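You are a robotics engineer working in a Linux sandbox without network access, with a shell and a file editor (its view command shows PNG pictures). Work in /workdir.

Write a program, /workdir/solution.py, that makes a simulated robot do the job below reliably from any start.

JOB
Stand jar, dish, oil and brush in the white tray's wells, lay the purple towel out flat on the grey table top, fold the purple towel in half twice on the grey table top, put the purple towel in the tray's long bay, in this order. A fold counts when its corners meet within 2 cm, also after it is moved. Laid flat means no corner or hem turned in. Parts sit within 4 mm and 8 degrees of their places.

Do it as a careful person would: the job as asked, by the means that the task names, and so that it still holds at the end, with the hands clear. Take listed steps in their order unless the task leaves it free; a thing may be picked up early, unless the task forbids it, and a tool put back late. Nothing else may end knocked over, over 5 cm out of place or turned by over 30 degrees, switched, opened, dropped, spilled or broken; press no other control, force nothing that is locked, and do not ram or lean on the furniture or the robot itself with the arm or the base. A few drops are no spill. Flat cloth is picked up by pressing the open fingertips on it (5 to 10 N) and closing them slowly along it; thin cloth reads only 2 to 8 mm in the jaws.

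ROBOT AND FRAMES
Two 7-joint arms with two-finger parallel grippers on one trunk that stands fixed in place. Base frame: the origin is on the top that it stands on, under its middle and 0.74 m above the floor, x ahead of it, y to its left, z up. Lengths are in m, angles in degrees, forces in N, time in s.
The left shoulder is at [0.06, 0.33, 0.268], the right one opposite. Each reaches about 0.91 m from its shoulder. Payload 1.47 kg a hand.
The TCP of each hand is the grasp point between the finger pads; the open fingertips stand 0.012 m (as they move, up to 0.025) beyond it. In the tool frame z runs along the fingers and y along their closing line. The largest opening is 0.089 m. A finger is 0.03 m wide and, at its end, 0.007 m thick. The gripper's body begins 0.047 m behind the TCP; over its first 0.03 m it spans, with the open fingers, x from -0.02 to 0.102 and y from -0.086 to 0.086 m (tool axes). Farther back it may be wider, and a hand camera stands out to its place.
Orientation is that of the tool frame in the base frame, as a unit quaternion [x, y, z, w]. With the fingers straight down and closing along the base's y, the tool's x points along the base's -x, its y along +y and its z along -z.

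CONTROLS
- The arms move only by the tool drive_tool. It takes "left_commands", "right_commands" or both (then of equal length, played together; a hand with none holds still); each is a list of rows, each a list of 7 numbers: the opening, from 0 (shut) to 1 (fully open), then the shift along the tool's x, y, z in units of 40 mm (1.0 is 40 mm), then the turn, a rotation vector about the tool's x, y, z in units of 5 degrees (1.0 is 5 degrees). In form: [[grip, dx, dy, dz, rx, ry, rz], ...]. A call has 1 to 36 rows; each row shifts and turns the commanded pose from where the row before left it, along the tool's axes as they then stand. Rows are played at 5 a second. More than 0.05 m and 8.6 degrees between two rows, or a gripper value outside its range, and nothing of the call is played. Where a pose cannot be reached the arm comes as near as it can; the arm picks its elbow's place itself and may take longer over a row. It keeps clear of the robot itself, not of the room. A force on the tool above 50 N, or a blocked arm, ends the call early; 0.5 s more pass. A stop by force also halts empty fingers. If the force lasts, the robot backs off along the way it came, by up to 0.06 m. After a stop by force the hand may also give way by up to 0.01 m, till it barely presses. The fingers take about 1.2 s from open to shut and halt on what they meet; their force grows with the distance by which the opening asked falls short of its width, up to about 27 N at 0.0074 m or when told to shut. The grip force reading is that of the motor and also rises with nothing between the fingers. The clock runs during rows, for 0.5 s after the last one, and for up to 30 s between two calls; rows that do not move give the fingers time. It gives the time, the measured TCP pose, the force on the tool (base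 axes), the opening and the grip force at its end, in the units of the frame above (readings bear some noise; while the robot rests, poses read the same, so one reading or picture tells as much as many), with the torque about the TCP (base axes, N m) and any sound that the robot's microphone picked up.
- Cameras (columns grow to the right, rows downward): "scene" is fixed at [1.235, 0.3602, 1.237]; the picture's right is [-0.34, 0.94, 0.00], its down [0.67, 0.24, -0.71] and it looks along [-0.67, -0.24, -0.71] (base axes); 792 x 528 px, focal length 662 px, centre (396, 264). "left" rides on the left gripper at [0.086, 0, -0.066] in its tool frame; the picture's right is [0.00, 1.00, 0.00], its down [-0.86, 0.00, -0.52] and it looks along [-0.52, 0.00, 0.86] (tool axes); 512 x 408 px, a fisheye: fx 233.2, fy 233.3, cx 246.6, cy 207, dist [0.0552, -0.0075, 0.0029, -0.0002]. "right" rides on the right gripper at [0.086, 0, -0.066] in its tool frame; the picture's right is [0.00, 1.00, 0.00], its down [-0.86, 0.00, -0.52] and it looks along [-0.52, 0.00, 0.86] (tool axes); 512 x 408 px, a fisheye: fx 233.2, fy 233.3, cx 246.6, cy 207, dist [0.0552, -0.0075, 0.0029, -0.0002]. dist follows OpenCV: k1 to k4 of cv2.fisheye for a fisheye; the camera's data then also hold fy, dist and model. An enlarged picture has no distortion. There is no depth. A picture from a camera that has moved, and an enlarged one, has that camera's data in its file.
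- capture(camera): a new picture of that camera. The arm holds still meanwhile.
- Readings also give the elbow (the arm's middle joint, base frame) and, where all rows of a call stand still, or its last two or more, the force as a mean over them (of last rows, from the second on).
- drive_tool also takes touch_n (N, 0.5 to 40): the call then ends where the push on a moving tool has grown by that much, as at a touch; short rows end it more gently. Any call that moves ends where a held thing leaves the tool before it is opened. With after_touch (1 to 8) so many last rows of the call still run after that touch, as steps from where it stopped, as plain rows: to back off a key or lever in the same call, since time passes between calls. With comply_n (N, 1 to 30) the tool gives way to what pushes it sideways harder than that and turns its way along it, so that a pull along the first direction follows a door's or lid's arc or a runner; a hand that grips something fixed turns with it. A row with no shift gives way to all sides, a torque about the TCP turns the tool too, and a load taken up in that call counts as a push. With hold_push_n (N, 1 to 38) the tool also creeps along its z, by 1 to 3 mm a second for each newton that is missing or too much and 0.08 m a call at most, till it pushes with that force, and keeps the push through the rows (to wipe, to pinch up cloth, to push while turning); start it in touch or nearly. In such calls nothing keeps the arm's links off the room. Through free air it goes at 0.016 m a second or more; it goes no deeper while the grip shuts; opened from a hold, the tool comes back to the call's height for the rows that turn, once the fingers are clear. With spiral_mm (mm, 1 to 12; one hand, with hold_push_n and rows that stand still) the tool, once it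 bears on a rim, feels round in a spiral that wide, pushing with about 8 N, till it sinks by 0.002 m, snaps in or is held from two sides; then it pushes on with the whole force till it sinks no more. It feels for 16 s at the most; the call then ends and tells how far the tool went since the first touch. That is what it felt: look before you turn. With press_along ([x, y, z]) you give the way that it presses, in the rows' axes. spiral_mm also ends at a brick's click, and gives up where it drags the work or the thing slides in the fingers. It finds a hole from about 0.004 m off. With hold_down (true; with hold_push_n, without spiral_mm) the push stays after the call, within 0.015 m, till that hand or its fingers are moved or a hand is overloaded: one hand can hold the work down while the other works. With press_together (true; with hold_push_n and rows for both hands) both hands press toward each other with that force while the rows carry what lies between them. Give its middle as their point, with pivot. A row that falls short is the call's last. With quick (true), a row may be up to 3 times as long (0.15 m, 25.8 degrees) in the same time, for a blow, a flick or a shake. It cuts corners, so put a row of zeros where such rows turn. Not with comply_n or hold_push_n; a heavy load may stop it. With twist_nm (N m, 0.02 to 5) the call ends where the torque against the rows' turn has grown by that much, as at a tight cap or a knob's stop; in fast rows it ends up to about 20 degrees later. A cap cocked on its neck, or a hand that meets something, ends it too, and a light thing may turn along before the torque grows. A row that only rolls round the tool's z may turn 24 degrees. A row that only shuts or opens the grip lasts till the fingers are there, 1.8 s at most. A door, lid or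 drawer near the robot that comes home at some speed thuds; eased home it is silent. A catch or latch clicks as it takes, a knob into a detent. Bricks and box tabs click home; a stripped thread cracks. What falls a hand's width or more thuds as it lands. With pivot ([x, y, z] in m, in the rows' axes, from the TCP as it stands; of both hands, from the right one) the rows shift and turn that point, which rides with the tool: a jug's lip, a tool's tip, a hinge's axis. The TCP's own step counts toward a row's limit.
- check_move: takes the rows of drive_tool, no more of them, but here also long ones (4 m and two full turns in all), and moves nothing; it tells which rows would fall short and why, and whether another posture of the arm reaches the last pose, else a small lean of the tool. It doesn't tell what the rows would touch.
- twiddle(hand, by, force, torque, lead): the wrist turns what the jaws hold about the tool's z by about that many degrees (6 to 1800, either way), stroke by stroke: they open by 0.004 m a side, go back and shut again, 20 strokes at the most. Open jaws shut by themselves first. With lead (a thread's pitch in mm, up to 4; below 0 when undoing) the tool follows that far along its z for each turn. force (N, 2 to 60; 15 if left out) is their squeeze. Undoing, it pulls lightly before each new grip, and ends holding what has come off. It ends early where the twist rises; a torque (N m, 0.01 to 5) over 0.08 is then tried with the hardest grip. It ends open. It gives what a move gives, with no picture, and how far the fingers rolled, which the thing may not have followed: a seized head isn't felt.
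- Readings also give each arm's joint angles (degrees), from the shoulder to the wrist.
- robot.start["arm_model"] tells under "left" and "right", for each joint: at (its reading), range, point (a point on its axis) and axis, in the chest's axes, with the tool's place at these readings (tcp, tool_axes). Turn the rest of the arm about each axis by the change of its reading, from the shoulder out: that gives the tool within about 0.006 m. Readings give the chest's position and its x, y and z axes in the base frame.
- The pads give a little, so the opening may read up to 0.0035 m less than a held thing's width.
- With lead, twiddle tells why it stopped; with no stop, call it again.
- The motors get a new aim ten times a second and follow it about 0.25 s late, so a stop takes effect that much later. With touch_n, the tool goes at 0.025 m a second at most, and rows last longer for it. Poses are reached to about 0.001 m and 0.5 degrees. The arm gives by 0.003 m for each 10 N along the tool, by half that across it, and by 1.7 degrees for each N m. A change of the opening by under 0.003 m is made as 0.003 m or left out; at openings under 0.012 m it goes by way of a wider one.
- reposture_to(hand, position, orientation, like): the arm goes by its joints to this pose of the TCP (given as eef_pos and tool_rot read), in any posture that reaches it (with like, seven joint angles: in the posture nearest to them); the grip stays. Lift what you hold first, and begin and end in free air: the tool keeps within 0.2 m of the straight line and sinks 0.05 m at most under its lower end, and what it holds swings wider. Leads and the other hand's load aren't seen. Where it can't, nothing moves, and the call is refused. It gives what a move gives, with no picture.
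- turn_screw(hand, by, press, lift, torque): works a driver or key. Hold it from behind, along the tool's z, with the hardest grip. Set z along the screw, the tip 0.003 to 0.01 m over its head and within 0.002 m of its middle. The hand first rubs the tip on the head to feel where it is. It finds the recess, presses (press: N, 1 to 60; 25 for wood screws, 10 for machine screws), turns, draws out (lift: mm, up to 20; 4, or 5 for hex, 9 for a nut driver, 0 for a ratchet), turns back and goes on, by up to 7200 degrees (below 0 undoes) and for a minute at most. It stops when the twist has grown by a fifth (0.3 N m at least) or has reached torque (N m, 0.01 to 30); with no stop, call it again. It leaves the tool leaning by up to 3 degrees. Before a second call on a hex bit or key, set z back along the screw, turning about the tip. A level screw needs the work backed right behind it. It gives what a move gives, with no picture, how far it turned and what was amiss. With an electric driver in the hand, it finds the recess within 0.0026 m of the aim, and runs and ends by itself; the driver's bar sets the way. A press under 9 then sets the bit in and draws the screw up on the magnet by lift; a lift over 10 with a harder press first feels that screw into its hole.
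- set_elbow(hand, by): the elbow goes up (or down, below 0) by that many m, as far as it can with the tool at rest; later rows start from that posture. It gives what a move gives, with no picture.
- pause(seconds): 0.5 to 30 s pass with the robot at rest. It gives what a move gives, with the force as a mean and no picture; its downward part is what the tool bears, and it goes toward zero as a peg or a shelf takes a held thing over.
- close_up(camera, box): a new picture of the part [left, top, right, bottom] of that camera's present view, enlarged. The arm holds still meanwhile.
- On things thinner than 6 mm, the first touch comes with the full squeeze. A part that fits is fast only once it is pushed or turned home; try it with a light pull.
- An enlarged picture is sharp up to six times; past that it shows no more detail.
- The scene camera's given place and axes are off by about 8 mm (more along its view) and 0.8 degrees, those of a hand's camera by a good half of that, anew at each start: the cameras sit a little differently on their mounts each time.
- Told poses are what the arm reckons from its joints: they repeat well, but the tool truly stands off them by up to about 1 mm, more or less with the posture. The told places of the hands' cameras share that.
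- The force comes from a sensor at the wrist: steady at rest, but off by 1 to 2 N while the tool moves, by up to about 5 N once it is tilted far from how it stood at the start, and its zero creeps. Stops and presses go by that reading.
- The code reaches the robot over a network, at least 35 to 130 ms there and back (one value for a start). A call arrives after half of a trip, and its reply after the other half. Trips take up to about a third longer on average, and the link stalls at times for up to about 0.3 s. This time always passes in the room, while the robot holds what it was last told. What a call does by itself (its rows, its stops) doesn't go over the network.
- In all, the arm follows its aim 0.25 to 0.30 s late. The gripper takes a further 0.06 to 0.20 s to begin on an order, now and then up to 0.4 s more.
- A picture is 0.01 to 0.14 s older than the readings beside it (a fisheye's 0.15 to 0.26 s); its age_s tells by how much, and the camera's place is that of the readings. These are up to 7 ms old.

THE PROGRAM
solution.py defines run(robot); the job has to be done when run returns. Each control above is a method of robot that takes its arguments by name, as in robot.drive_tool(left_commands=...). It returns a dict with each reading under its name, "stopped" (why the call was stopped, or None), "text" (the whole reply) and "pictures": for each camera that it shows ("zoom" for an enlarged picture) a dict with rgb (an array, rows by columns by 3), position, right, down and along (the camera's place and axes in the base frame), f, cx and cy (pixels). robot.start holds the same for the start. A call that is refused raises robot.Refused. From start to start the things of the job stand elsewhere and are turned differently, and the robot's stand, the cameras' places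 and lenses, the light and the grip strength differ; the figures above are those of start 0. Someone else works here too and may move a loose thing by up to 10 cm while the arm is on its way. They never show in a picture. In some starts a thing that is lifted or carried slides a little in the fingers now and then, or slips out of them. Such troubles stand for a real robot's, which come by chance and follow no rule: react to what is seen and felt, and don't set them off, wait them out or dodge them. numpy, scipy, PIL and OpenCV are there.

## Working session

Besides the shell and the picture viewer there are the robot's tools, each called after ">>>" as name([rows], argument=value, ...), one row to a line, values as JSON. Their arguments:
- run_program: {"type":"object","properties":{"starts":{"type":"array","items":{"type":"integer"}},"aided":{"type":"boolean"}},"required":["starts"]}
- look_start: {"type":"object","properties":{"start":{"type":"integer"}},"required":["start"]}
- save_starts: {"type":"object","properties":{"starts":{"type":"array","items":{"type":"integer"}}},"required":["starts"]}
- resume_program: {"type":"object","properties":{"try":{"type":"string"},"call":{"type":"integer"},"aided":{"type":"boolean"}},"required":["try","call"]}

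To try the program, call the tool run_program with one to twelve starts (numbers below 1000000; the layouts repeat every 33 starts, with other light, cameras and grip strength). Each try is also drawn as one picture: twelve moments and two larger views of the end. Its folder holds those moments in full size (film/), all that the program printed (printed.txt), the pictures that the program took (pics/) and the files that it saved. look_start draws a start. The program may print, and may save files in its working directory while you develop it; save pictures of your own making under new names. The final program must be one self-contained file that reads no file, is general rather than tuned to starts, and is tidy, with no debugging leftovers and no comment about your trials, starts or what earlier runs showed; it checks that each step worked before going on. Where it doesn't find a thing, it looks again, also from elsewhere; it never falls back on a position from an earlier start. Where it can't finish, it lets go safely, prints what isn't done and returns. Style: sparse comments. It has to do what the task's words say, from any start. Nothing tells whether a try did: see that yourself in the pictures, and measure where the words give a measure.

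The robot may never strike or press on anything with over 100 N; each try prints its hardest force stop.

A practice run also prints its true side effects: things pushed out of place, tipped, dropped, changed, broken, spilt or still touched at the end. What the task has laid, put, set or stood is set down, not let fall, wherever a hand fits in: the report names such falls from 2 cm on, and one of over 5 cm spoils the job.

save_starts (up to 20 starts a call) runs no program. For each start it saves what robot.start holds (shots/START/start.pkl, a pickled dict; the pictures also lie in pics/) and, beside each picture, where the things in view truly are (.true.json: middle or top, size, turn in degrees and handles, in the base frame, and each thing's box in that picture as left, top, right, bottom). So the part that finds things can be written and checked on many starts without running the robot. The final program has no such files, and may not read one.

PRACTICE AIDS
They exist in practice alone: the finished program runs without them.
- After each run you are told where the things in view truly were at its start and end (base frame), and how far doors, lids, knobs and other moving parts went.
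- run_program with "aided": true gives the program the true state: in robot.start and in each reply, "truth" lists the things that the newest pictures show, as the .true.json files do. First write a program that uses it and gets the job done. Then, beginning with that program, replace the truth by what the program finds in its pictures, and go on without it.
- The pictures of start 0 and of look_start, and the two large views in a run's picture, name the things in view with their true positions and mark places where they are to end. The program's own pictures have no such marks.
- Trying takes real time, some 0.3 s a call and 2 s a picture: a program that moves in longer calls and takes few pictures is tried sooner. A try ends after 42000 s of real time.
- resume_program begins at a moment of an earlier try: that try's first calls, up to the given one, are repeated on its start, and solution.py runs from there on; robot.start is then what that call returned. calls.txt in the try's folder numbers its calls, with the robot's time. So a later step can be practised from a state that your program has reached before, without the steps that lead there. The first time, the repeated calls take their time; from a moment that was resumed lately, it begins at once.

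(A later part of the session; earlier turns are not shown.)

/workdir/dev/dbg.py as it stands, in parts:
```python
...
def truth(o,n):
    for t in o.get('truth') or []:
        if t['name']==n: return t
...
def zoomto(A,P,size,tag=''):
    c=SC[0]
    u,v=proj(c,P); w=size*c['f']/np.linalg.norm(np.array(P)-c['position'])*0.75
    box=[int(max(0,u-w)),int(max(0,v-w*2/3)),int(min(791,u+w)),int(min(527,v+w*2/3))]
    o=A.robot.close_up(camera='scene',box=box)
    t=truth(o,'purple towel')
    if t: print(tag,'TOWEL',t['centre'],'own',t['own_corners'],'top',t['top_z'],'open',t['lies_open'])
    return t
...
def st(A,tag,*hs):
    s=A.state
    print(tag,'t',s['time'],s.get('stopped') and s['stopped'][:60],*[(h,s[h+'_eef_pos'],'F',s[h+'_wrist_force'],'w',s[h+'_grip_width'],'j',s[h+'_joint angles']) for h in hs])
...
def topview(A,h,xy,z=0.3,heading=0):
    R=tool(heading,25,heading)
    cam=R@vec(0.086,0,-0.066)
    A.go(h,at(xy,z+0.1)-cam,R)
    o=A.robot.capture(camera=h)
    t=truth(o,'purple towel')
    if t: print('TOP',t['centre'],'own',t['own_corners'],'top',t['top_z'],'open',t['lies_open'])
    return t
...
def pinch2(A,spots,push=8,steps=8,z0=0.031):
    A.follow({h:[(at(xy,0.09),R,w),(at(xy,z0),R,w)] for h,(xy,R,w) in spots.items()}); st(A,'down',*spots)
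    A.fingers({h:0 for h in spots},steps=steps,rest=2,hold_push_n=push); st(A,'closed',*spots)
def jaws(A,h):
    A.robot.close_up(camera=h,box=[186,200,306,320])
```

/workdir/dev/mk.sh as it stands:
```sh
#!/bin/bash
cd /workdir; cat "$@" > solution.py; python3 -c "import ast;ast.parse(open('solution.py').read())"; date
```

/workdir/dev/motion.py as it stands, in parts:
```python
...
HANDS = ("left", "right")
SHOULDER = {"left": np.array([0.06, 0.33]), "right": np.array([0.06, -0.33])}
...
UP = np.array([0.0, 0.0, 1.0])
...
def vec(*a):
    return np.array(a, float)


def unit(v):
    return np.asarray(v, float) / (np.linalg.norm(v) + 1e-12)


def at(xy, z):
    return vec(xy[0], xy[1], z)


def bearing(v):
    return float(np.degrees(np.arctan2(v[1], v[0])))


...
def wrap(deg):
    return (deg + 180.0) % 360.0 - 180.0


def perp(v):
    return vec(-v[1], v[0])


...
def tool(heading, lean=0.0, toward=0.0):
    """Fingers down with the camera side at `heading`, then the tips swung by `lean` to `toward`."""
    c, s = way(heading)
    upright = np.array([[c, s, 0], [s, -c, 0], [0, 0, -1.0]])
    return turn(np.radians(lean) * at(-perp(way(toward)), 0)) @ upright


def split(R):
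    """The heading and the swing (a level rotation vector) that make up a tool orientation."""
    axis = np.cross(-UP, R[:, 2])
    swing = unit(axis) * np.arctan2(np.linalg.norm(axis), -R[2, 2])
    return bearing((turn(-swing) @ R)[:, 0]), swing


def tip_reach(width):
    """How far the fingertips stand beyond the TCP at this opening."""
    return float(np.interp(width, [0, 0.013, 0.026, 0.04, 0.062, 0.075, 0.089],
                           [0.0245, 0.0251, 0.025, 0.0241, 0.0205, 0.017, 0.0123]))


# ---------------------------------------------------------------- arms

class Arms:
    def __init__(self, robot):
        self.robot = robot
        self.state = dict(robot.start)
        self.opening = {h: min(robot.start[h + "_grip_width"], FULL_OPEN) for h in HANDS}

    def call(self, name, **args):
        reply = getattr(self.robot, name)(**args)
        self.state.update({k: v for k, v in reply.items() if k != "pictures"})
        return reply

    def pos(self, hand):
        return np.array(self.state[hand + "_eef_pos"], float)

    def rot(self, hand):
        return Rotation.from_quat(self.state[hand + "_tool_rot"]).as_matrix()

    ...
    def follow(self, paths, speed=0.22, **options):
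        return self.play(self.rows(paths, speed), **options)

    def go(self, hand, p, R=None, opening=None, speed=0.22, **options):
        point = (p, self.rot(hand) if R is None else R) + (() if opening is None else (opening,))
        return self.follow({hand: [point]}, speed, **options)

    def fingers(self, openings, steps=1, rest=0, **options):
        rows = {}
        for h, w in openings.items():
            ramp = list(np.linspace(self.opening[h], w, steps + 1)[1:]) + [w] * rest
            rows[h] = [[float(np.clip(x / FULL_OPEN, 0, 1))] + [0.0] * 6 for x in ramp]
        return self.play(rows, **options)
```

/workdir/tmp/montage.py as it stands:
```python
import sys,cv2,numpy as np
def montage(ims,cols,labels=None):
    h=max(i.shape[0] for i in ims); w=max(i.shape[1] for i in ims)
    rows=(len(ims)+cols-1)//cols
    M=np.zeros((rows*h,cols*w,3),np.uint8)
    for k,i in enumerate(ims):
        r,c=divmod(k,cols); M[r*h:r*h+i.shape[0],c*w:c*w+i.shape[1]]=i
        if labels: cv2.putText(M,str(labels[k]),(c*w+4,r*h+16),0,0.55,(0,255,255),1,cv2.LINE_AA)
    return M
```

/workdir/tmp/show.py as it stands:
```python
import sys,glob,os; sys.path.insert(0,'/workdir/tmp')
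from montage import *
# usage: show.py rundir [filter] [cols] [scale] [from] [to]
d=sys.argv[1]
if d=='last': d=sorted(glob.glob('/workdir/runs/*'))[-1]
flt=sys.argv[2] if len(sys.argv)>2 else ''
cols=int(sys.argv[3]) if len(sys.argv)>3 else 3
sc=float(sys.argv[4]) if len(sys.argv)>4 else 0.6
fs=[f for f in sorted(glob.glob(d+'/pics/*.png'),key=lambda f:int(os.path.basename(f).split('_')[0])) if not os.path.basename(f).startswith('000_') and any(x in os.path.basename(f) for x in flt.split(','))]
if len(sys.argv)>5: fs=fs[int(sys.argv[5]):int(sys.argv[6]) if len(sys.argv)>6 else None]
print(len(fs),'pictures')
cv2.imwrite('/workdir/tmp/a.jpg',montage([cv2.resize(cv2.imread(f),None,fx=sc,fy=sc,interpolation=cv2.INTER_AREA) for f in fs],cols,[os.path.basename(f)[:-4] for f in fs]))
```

View /workdir/tmp/a.jpg

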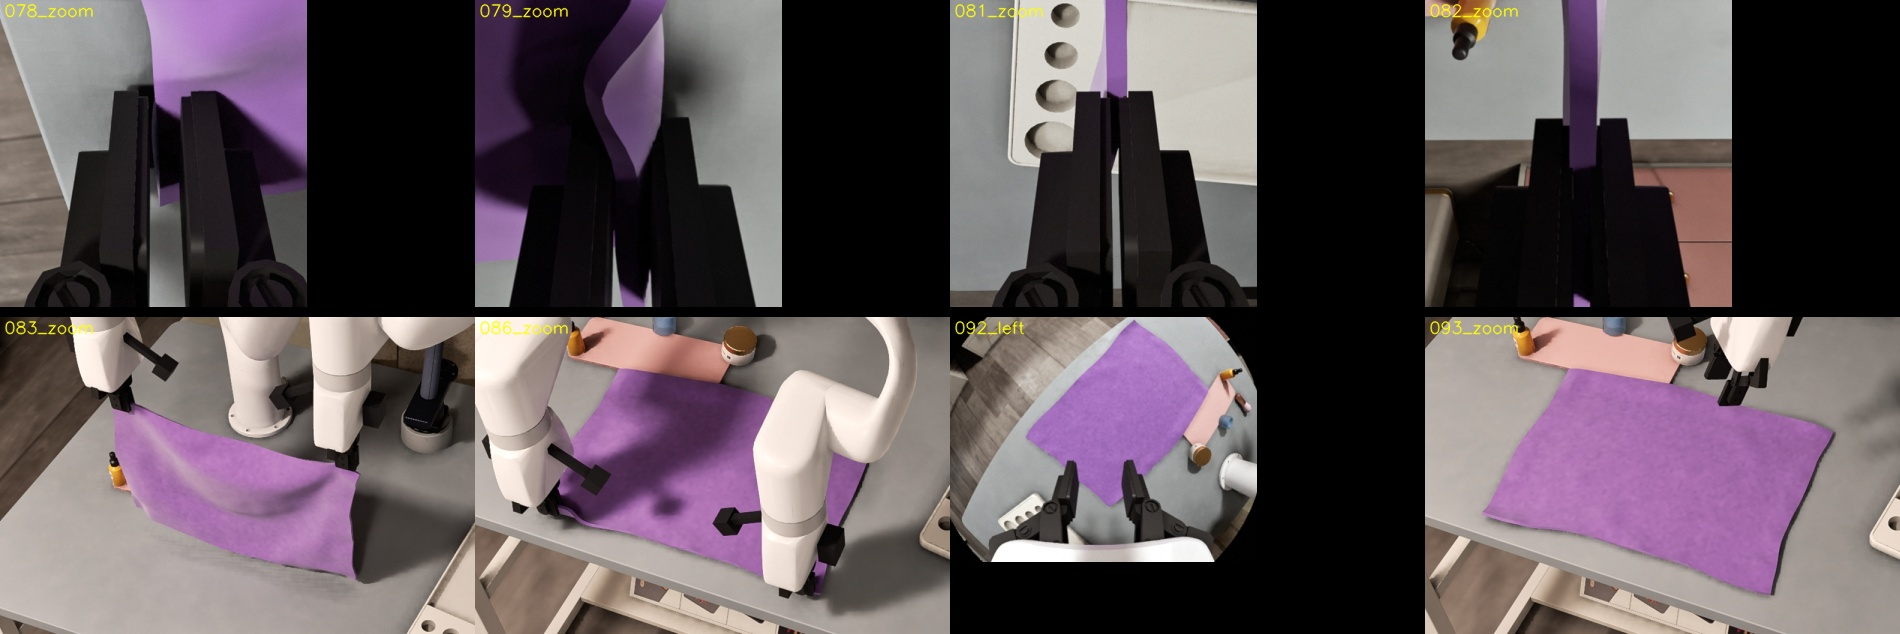

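```bash
cd /workdir; cat >> dev/dbg.py <<'E'
def gaps(t):
    C=np.array(t['own_corners']); print('  gaps mm',{f'{i}{j}':(np.round((C[i]-C[j])*1000).astype(int).tolist()) for i in range(4) for j in range(i) if np.linalg.norm(C[i]-C[j])<0.08})
E
cat > dev/e9.py <<'E'
def run(robot):
    A=Arms(robot)
    o=robot.capture(camera='left'); t=truth(o,'purple towel')
    C=np.array(t['own_corners'])[:,:2]
    e=unit(C[3]-C[0]); n=perp(e); n=n if n[0]<0 else -n
    hd={'left':bearing(e),'right':bearing(-e)}
    s=0.024
    sp={'left':(C[0]+s*e+n*0.009,tool(hd['left']),0.05),'right':(C[3]-s*e+n*0.009,tool(hd['right']),0.05)}
    end={'left':C[1]+s*e-n*0.016,'right':C[2]-s*e-n*0.016}
    A.go('right',vec(0.5,-0.4,0.15),tool(90))
    pinch2(A,sp)
    back=bearing(-n)
    prof=[(0.06,0.065,-10),(0.25,0.11,0),(0.5,0.13,15),(0.75,0.10,30),(0.93,0.06,35),(1,0.040,35)]
    def path(h,prof): return [(at(sp[h][0]+(end[h]+n*0.012-sp[h][0])*f,z),tool(hd[h],l,back)) for f,z,l in prof]
    A.follow({h:path(h,prof[:3]) for h in HANDS},0.1); st(A,'mid',*HANDS)
    for h in HANDS: jaws(A,h)
    zoomto(A,vec(0.45,-0.2,0.0),0.45)
    A.follow({h:path(h,prof[3:]) for h in HANDS},0.1); st(A,'end',*HANDS)
    gaps(zoomto(A,vec(0.40,-0.2,0.0),0.45))
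    A.fingers({h:0.022 for h in HANDS},steps=2,rest=2)
    A.follow({h:[(A.pos(h)-A.rot(h)[:,2]*0.04,A.rot(h)),(A.pos(h)-A.rot(h)[:,2]*0.04+UP*0.08,tool(hd[h]))] for h in HANDS},0.1)
    A.go('right',vec(0.45,-0.5,0.2),tool(90))
    t=topview(A,'left',(0.42,-0.12),0.22,-45); gaps(t)
    zoomto(A,vec(0.40,-0.2,0.0),0.4)
E
dev/mk.sh dev/motion.py dev/cam.py dev/dbg.py dev/e9.py
```

```text
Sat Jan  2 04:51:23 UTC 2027
```

>>> resume_program(try="010_start0", call=69, aided=true)

```text
start 0: the program ran to its end; ended at 170 s after 16 calls; force stops 0; side effects: none; picture: runs/011_start0/film.png
truly, at the start (base frame, m): manicure tray middle [0.312, 0.238, 0.009], turned -98.0 degrees; hand cream jar middle [0.237, -0.255, 0.024], turned 22.0 degrees; dappen dish middle [0.228, -0.388, 0.02], turned -107.0 degrees; cuticle oil bottle middle [0.316, -0.495, 0.044], turned 0.0 degrees; dust brush middle [0.199, -0.51, 0.013], turned -85.0 degrees; purple towel middle [0.48, -0.365, 0.022], its own corners [[0.4, -0.291, 0.027], [0.607, -0.33, 0.004], [0.48, -0.478, 0.003], [0.477, -0.289, 0.007]], 27% lying open; grey table top top [0.225, -0.05, 0.0], turned 90.0 degrees; tray's long bay top [0.276, 0.243, 0.004], turned -98.0 degrees
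truly, at the end (base frame, m): manicure tray middle [0.312, 0.238, 0.009], turned -98.0 degrees; hand cream jar middle [0.237, -0.255, 0.024], turned 22.0 degrees; dappen dish middle [0.228, -0.388, 0.02], turned -107.0 degrees; cuticle oil bottle middle [0.316, -0.495, 0.044], turned 0.0 degrees; dust brush middle [0.199, -0.51, 0.013], turned -85.0 degrees; purple towel middle [0.393, -0.204, 0.007], its own corners [[0.308, -0.004, 0.01], [0.322, 0.006, 0.003], [0.339, -0.412, 0.003], [0.334, -0.407, 0.008]], 53% lying open; grey table top top [0.225, -0.05, 0.0], turned 90.0 degrees; tray's long bay top [0.276, 0.243, 0.004], turned -98.0 degrees; care board middle [0.279, -0.385, 0.003], turned 93.0 degrees
down t 143.4 None ('left', [0.5727, -0.001, 0.0316], 'F', [0.6, 0.2, 0.1], 'w', 0.05, 'j', [-111.4, -53.0, 132.7, 89.7, 44.1, 57.4, -79.1]) ('right', [0.5927, -0.3641, 0.0321], 'F', [0.2, -0.2, -0.3], 'w', 0.05, 'j', [-32.7, 32.6, 30.7, 112.8, -24.6, 40.9, -79.9])
closed t 152.8 None ('left', [0.5737, -0.0027, 0.0284], 'F', [-1.0, 0.0, 8.1], 'w', 0.0071, 'j', [-111.7, -53.6, 132.9, 89.2, 44.6, 57.4, -79.1]) ('right', [0.5937, -0.3642, 0.028], 'F', [-0.9, 0.4, 8.1], 'w', 0.0071, 'j', [-32.1, 33.0, 30.1, 112.9, -25.5, 39.9, -79.4])
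mid t 155.7 None ('left', [0.4411, -0.0099, 0.1244], 'F', [0.2, -0.1, -0.4], 'w', 0.0065, 'j', [-65.4, -30.0, 107.8, 125.8, 28.8, 37.4, -61.9]) ('right', [0.4597, -0.3767, 0.1257], 'F', [-0.1, -0.5, -0.2], 'w', 0.0027, 'j', [-40.6, -13.6, 35.2, 152.2, 23.3, 26.1, -117.9])
 TOWEL [0.429, -0.201, 0.024] own [[0.443, 0.0, 0.115], [0.322, 0.005, 0.003], [0.34, -0.411, 0.003], [0.463, -0.396, 0.119]] top 0.119 open 0.63
end t 160.5 None ('left', [0.3126, -0.0183, 0.0399], 'F', [0.3, -0.3, -0.3], 'w', 0.0041, 'j', [-36.5, -45.3, 112.5, 147.0, 31.2, 12.1, -32.8]) ('right', [0.3308, -0.3856, 0.0405], 'F', [0.2, -0.5, -0.4], 'w', 0.0027, 'j', [37.7, -40.8, -95.7, 171.2, -142.9, 14.1, -15.5])
 TOWEL [0.392, -0.204, 0.008] own [[0.316, -0.009, 0.032], [0.322, 0.005, 0.003], [0.339, -0.411, 0.003], [0.336, -0.405, 0.034]] top 0.034 open 0.52
  gaps mm {'10': [6, 14, -29], '32': [-3, 6, 31]}
TOP [0.393, -0.204, 0.007] own [[0.308, -0.004, 0.01], [0.322, 0.006, 0.003], [0.339, -0.412, 0.003], [0.334, -0.407, 0.008]] top 0.02 open 0.53
  gaps mm {'10': [14, 10, -7], '32': [-5, 5, 5]}
 TOWEL [0.393, -0.204, 0.007] own [[0.308, -0.004, 0.01], [0.322, 0.006, 0.003], [0.339, -0.412, 0.003], [0.334, -0.407, 0.008]] top 0.02 open 0.53
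```

```bash
cd /workdir; python3 tmp/show.py last '' 3 0.7 -6; tail -1 $(ls -d runs/* | tail -1)/calls.txt
```

```text
6 pictures
85 170.4 s close_up
```

View /workdir/tmp/a.jpg

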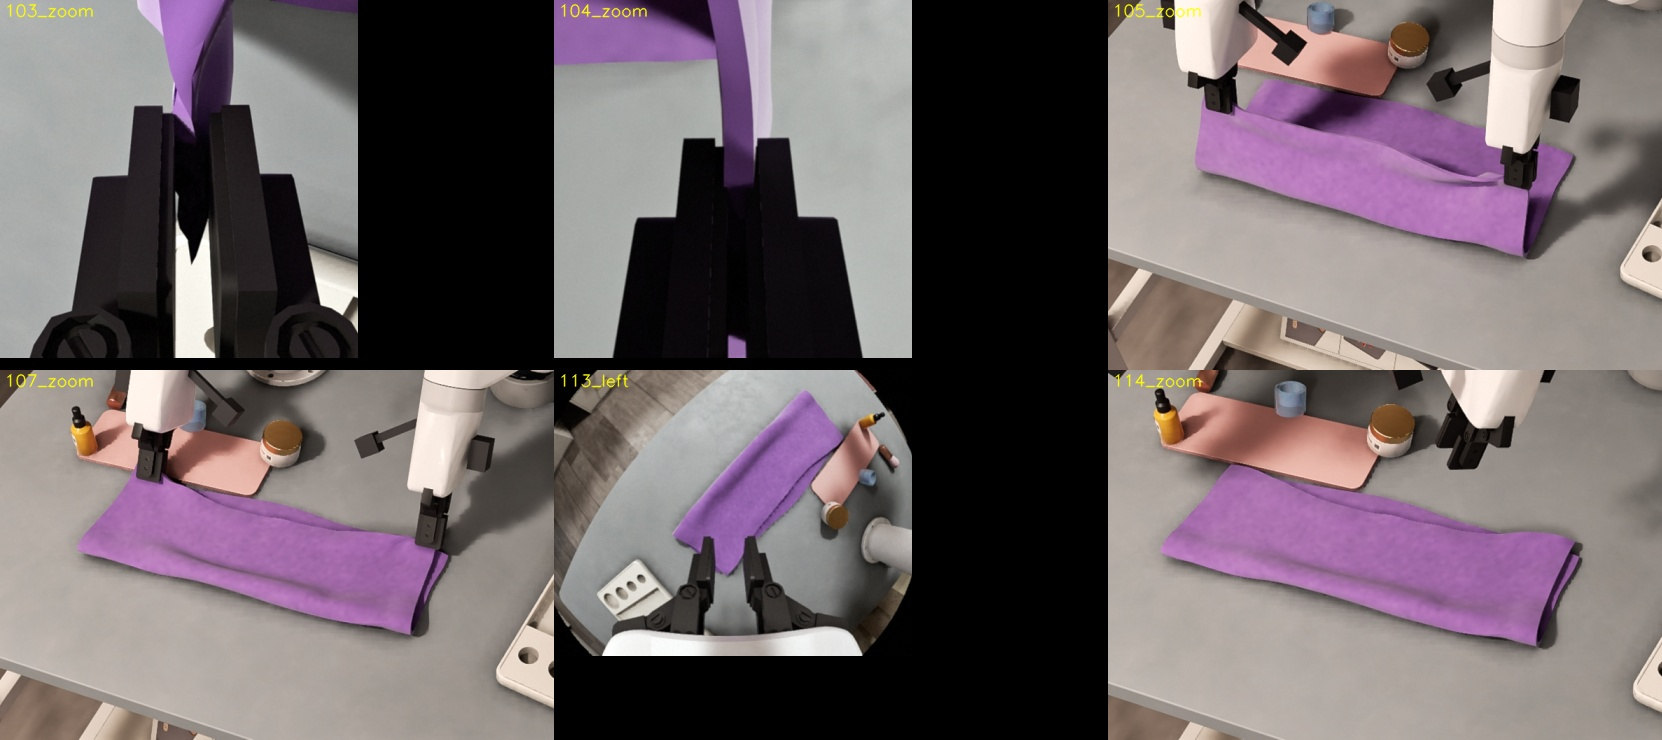

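```bash
cd /workdir; cat > dev/e10.py <<'E'
def run(robot):
    A=Arms(robot)
    o=robot.capture(camera='left'); t=truth(o,'purple towel')
    C=np.array(t['own_corners'])[:,:2]
    a=(C[2]+C[3])/2; b=(C[0]+C[1])/2
    n=unit(b-a); e=-perp(n)
    hd=bearing(e)
    p0=a+e*0.06+n*0.012; p1=b+e*0.06-n*0.016
    A.follow({'left':[(vec(0.3,0.25,0.25),tool(-45))],'right':[(at(p0,0.15),tool(hd))]})
    pinch2(A,{'right':(p0,tool(hd),0.06)},z0=0.033)
    robot.capture(camera='right')
    jaws(A,'right')
    back=bearing(-n)
    prof=[(0.05,0.07,-10),(0.25,0.14,0),(0.5,0.19,15),(0.75,0.13,30),(0.93,0.075,35),(1,0.048,35)]
    def path(prof): return [(at(p0+(p1+n*0.008-p0)*f,z),tool(hd,l,back)) for f,z,l in prof]
    A.follow({'right':path(prof[:3])},0.1); st(A,'mid','right')
    jaws(A,'right')
    zoomto(A,vec(0.40,-0.15,0.05),0.35)
    A.follow({'right':path(prof[3:])},0.1); st(A,'end','right')
    gaps(zoomto(A,vec(0.40,-0.1,0.0),0.3))
    h='right'
    A.fingers({h:0.03},steps=2,rest=2)
    A.follow({h:[(A.pos(h)-A.rot(h)[:,2]*0.04,A.rot(h)),(A.pos(h)-A.rot(h)[:,2]*0.04+UP*0.08,tool(hd))]},0.1)
    t=topview(A,'right',(0.40,-0.1),0.18,0); gaps(t)
    zoomto(A,vec(0.40,-0.1,0.0),0.3)
E
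dev/mk.sh dev/motion.py dev/cam.py dev/dbg.py dev/e10.py
```

```text
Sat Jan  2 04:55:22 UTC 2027
```

>>> resume_program(try="011_start0", call=85, aided=true)

```text
start 0: the program ran to its end; ended at 192 s after 16 calls; force stops 0; side effects: none; picture: runs/012_start0/film.png
truly, at the start (base frame, m): manicure tray middle [0.312, 0.238, 0.009], turned -98.0 degrees; hand cream jar middle [0.237, -0.255, 0.024], turned 22.0 degrees; dappen dish middle [0.228, -0.388, 0.02], turned -107.0 degrees; cuticle oil bottle middle [0.316, -0.495, 0.044], turned 0.0 degrees; dust brush middle [0.199, -0.51, 0.013], turned -85.0 degrees; purple towel middle [0.48, -0.365, 0.022], its own corners [[0.4, -0.291, 0.027], [0.607, -0.33, 0.004], [0.48, -0.478, 0.003], [0.477, -0.289, 0.007]], 27% lying open; grey table top top [0.225, -0.05, 0.0], turned 90.0 degrees; tray's long bay top [0.276, 0.243, 0.004], turned -98.0 degrees
truly, at the end (base frame, m): manicure tray middle [0.312, 0.238, 0.009], turned -98.0 degrees; hand cream jar middle [0.237, -0.255, 0.024], turned 22.0 degrees; dappen dish middle [0.228, -0.388, 0.02], turned -107.0 degrees; cuticle oil bottle middle [0.316, -0.495, 0.044], turned 0.0 degrees; dust brush middle [0.199, -0.51, 0.013], turned -85.0 degrees; purple towel middle [0.378, -0.136, 0.012], its own corners [[0.309, -0.024, 0.008], [0.322, -0.014, 0.003], [0.326, -0.177, 0.009], [0.33, -0.036, 0.034]], 34% lying open; grey table top top [0.225, -0.05, 0.0], turned 90.0 degrees; tray's long bay top [0.276, 0.243, 0.004], turned -98.0 degrees; care board middle [0.279, -0.385, 0.003], turned 93.0 degrees
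down t 175.3 None ('right', [0.3959, -0.3936, 0.0326], 'F', [0.0, -0.6, -0.3], 'w', 0.0604, 'j', [-134.9, -51.2, 104.2, 130.9, -114.7, -56.8, 104.0])
closed t 179.9 None ('right', [0.3964, -0.3935, 0.0306], 'F', [0.8, 0.1, 7.8], 'w', 0.006, 'j', [-135.4, -51.3, 104.5, 130.9, -114.1, -56.8, 103.4])
mid t 183.9 None ('right', [0.385, -0.1972, 0.1864], 'F', [0.2, 0.3, -0.2], 'w', 0.0048, 'j', [-90.4, -65.2, 78.3, 114.4, -130.4, -82.1, 150.8])
 TOWEL [0.385, -0.176, 0.041] own [[0.309, -0.024, 0.009], [0.322, -0.014, 0.003], [0.338, -0.214, 0.035], [0.335, -0.225, 0.17]] top 0.182 open 0.34
end t 186.7 None ('right', [0.3777, -0.0756, 0.1066], 'F', [1.0, 0.7, 0.1], 'w', 0.0048, 'j', [-89.2, -88.8, 83.7, 88.4, -123.1, -94.6, 175.5])
 TOWEL [0.38, -0.141, 0.022] own [[0.309, -0.024, 0.009], [0.322, -0.014, 0.003], [0.33, -0.185, 0.009], [0.329, -0.108, 0.099]] top 0.11 open 0.32
  gaps mm {'10': [13, 10, -6]}
TOP [0.378, -0.136, 0.012] own [[0.309, -0.024, 0.008], [0.322, -0.014, 0.003], [0.326, -0.177, 0.009], [0.33, -0.036, 0.034]] top 0.04 open 0.34
  gaps mm {'10': [13, 10, -5], '30': [21, -12, 26], '31': [8, -22, 31]}
 TOWEL [0.378, -0.136, 0.012] own [[0.309, -0.024, 0.008], [0.322, -0.014, 0.003], [0.326, -0.177, 0.009], [0.33, -0.036, 0.034]] top 0.04 open 0.34
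```

```bash
cd /workdir; python3 tmp/show.py last '' 4 0.6 -7; tail -1 $(ls -d runs/* | tail -1)/calls.txt
```

```text
7 pictures
101 191.7 s close_up
```

View /workdir/tmp/a.jpg

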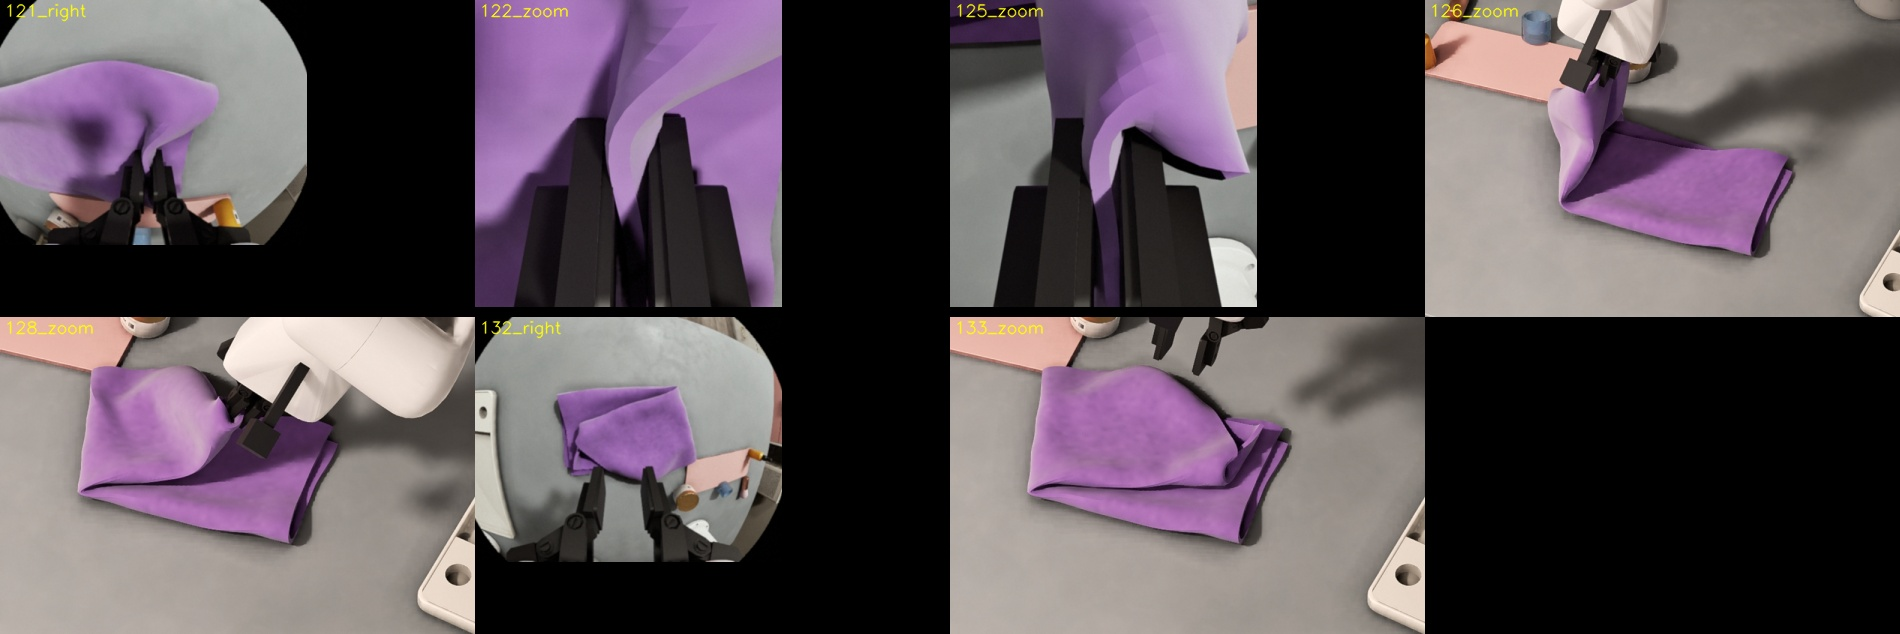

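```bash
cd /workdir; cat >> dev/motion.py <<'E'

    def settle(self, hand, p, R):
        """Goes to a pose in free air by the joints, into the plain elbow-up posture."""
        quat = Rotation.from_matrix(R).as_quat()
        self.call("reposture_to", hand=hand, position=[float(x) for x in p],
                  orientation=[float(x) for x in quat], like=plain_posture(hand, p, R))
E
python3 - <<'E'
s=open('/workdir/dev/motion.py').read()
s=s.replace('''# ---------------------------------------------------------------- arms
''','''# ---------------------------------------------------------------- arms

def plain_posture(hand, p, R):
    """Joint angles near to those that reach a pose with the whole arm in one upright plane."""
    flange = p - 0.247 * R[:, 2]
    out = flange[:2] - SHOULDER[hand]
    pitch = np.arctan2(R[:2, 2] @ unit(out), -R[2, 2])
    r, z = np.linalg.norm(out) - 0.076 * np.cos(pitch), flange[2] - 0.268 - 0.076 * np.sin(pitch)
    upper, fore = 0.2977, 0.3512
    span = np.clip(np.hypot(r, z), 0.1, 0.645)
    j2 = np.degrees(np.arctan2(r, z) - np.arccos((upper ** 2 + span ** 2 - fore ** 2) / (2 * upper * span))) - 10.2
    j4 = 202.9 - np.degrees(np.arccos((upper ** 2 + fore ** 2 - span ** 2) / (2 * upper * fore)))
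    side = 1 if hand == "right" else -1
    roll = wrap(split(R)[0] - bearing(out))
    return [float(x) for x in (side * bearing(out), j2, 0, j4, 0, 180 - j2 - j4 - np.degrees(pitch), -side * roll)]

''')
open('/workdir/dev/motion.py','w').write(s)
exec(s)
print(np.round(plain_posture('right',vec(0.1201,-0.7262,0.3373),tool(180)),1),'[-79.3, -15.1, -1.8, 114.7, -0.5, 80.5, 99.1]')
print(np.round(plain_posture('left',vec(0.3871, 0.0571, 0.2946),tool(180)),1),'[41.8, -10.2, -1.7, 116.9, -0.5, 73.4, -139.7]')
for r in (0.2,0.3,0.4,0.5,0.6,0.7):
    print(r,[np.round(plain_posture('right',vec(0.06+r,-0.33,0.03),tool(0,l,0)))[[1,3,5]].tolist() for l in (-45,-20,0,20)])
E
cat >> dev/dbg.py <<'E'
def sweep_pose(spot,n,hd,lean,w,z):
    """TCP so that the inner pad's tip is at spot, height z"""
    R=tool(hd,lean,bearing(n)); y=R[:,1]*np.sign(R[:2,1]@n)
    return at(spot,z)-y*w/2-R[:,2]*tip_reach(w),R
def sweep(A,specs,push=8,steps=10):
    # spec: spot (inner pad), n, heading, w0, w_end, lean0, lean1, z, pin
    A.follow({h:[(sweep_pose(s['spot'],s['n'],s['hd'],s['l0'],s['w'],0.07)[0],tool(s['hd'],s['l0'],bearing(s['n'])),s['w']),sweep_pose(s['spot'],s['n'],s['hd'],s['l0'],s['w'],s['z']+0.001)] for h,s in specs.items()}); st(A,'down',*specs)
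    P={}
    for h,s in specs.items():
        P[h]=[]
        for k in range(1,steps+1):
            f=k/steps; w=s['w']*(1-f); we=max(w,s['we'])
            l=s['l0']+(s['l1']-s['l0'])*((s['w']-we)/(s['w']-s['we']))**2
            p,R=sweep_pose(s['spot']-s['n']*(1-s['pin'])*(s['w']-we)/2,s['n'],s['hd'],l,we,s['z']+0.001)
            P[h].append((p,R,w))
        P[h]+=[P[h][-1]]*2
    A.follow(P,hold_push_n=push); st(A,'closed',*specs)
E
cat > dev/e11.py <<'E'
def run(robot):
    A=Arms(robot)
    o=robot.capture(camera='left'); t=truth(o,'purple towel')
    C=np.array(t['own_corners'])[:,:2]
    a=(C[2]+C[3])/2; b=(C[0]+C[1])/2
    n=unit(b-a); e=-perp(n)
    hd=bearing(e)
    A.settle('left',at(b+e*0.04,0.2),tool(hd)); A.settle('right',at(a+e*0.04,0.2),tool(hd)); st(A,'settled',*HANDS)
    sweep(A,{'right':dict(spot=a+e*0.04+n*0.038,n=n,hd=hd,w=0.056,we=0.012,l0=5,l1=13,z=0.007,pin=1),
             'left':dict(spot=b+e*0.04-n*0.04,n=-n,hd=hd,w=0.06,we=0.012,l0=7,l1=7,z=0.007,pin=0)})
    for h in HANDS: robot.capture(camera=h)
    A.follow({h:[(A.pos(h)+UP*0.06+at(s*n,0)*0.02,A.rot(h))] for h,s in (('left',-1),('right',1))},0.1); st(A,'lift',*HANDS)
    for h in HANDS: robot.capture(camera=h)
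    zoomto(A,at(a,0.03),0.2);zoomto(A,at(b,0.03),0.2)
E
dev/mk.sh dev/motion.py dev/cam.py dev/dbg.py dev/e11.py
```

```text
[-81.4 -15.2   0.  114.7   0.   80.5  98.6] [-79.3, -15.1, -1.8, 114.7, -0.5, 80.5, 99.1]
[  39.8  -10.3    0.   116.9    0.    73.4 -140.2] [41.8, -10.2, -1.7, 116.9, -0.5, 73.4, -139.7]
0.2 [[12.0, 144.0, 68.0], [-11.0, 166.0, 45.0], [-29.0, 183.0, 27.0], [1.0, 188.0, -29.0]]
0.3 [[26.0, 122.0, 77.0], [6.0, 146.0, 48.0], [-6.0, 164.0, 22.0], [-6.0, 178.0, -12.0]]
0.4 [[41.0, 96.0, 88.0], [21.0, 124.0, 55.0], [10.0, 144.0, 27.0], [7.0, 159.0, -7.0]]
0.5 [[62.0, 57.0, 106.0], [36.0, 99.0, 65.0], [24.0, 122.0, 35.0], [19.0, 139.0, 1.0]]
0.6 [[74.0, 36.0, 116.0], [57.0, 61.0, 82.0], [39.0, 95.0, 45.0], [32.0, 117.0, 11.0]]
0.7 [[74.0, 36.0, 116.0], [71.0, 36.0, 93.0], [62.0, 55.0, 64.0], [47.0, 89.0, 24.0]]
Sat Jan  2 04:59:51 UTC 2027
```

>>> resume_program(try="011_start0", call=85, aided=true)

```text
start 0: the program ran to its end; ended at 189 s after 12 calls; force stops 0; side effects: client towel is still touched; picture: runs/013_start0/film.png
truly, at the start (base frame, m): manicure tray middle [0.312, 0.238, 0.009], turned -98.0 degrees; hand cream jar middle [0.237, -0.255, 0.024], turned 22.0 degrees; dappen dish middle [0.228, -0.388, 0.02], turned -107.0 degrees; cuticle oil bottle middle [0.316, -0.495, 0.044], turned 0.0 degrees; dust brush middle [0.199, -0.51, 0.013], turned -85.0 degrees; purple towel middle [0.48, -0.365, 0.022], its own corners [[0.4, -0.291, 0.027], [0.607, -0.33, 0.004], [0.48, -0.478, 0.003], [0.477, -0.289, 0.007]], 27% lying open; grey table top top [0.225, -0.05, 0.0], turned 90.0 degrees; tray's long bay top [0.276, 0.243, 0.004], turned -98.0 degrees
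truly, at the end (base frame, m): manicure tray middle [0.312, 0.238, 0.009], turned -98.0 degrees; hand cream jar middle [0.237, -0.255, 0.024], turned 22.0 degrees; dappen dish middle [0.228, -0.388, 0.02], turned -107.0 degrees; cuticle oil bottle middle [0.316, -0.495, 0.044], turned 0.0 degrees; dust brush middle [0.199, -0.51, 0.013], turned -85.0 degrees; purple towel middle [0.387, -0.192, 0.023], its own corners [[0.308, -0.025, 0.079], [0.328, -0.029, 0.06], [0.342, -0.358, 0.061], [0.339, -0.37, 0.066]], 43% lying open; grey table top top [0.225, -0.05, 0.0], turned 90.0 degrees; tray's long bay top [0.276, 0.243, 0.004], turned -98.0 degrees; care board middle [0.279, -0.385, 0.003], turned 93.0 degrees
settled t 177.1 None ('left', [0.3551, 0.003, 0.2002], 'F', [0.3, 0.2, -0.3], 'w', 0.0219, 'j', [45.2, -3.9, 2.7, 126.1, 0.1, 57.6, 50.8]) ('right', [0.3766, -0.4073, 0.1995], 'F', [-0.1, -0.2, -0.4], 'w', 0.0216, 'j', [-13.3, -26.6, -0.4, 147.1, -0.2, 59.6, -16.7])
down t 178.8 None ('right', [0.3763, -0.3995, 0.0274], 'F', [-0.5, -0.6, 0.7], 'w', 0.0556, 'j', [-9.5, -0.5, -4.1, 157.6, 11.3, 24.7, -26.8]) ('left', [0.3551, -0.0042, 0.025], 'F', [-0.2, 0.1, 2.5], 'w', 0.06, 'j', [43.6, 15.3, 4.1, 138.4, 9.5, 21.6, 41.9])
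closed t 186.9 None ('right', [0.3759, -0.3799, 0.0285], 'F', [0.1, 1.4, 7.1], 'w', 0.008, 'j', [-9.3, 0.3, -4.1, 155.7, 25.7, 30.2, -39.8]) ('left', [0.356, -0.0085, 0.0316], 'F', [0.3, -5.5, 7.5], 'w', 0.0071, 'j', [43.2, 14.5, 4.7, 138.5, 10.3, 21.2, 41.1])
lift t 188.6 None ('left', [0.3558, -0.0254, 0.0854], 'F', [0.4, 0.2, -0.5], 'w', 0.0048, 'j', [45.1, 8.4, 4.0, 134.5, 6.9, 31.8, 46.4]) ('right', [0.3738, -0.3597, 0.0854], 'F', [0.0, -0.8, -0.3], 'w', 0.0077, 'j', [-9.2, -12.1, -2.5, 156.1, 18.3, 40.8, -29.2])
 TOWEL [0.387, -0.192, 0.023] own [[0.308, -0.025, 0.08], [0.328, -0.029, 0.06], [0.342, -0.358, 0.061], [0.339, -0.37, 0.066]] top 0.083 open 0.43
 TOWEL [0.387, -0.192, 0.023] own [[0.308, -0.025, 0.079], [0.328, -0.029, 0.06], [0.342, -0.358, 0.061], [0.339, -0.37, 0.066]] top 0.083 open 0.43
```

```bash
cd /workdir; python3 tmp/show.py last '' 3 0.7 -6; tail -1 $(ls -d runs/* | tail -1)/calls.txt
```

```text
6 pictures
97 189.2 s close_up
```

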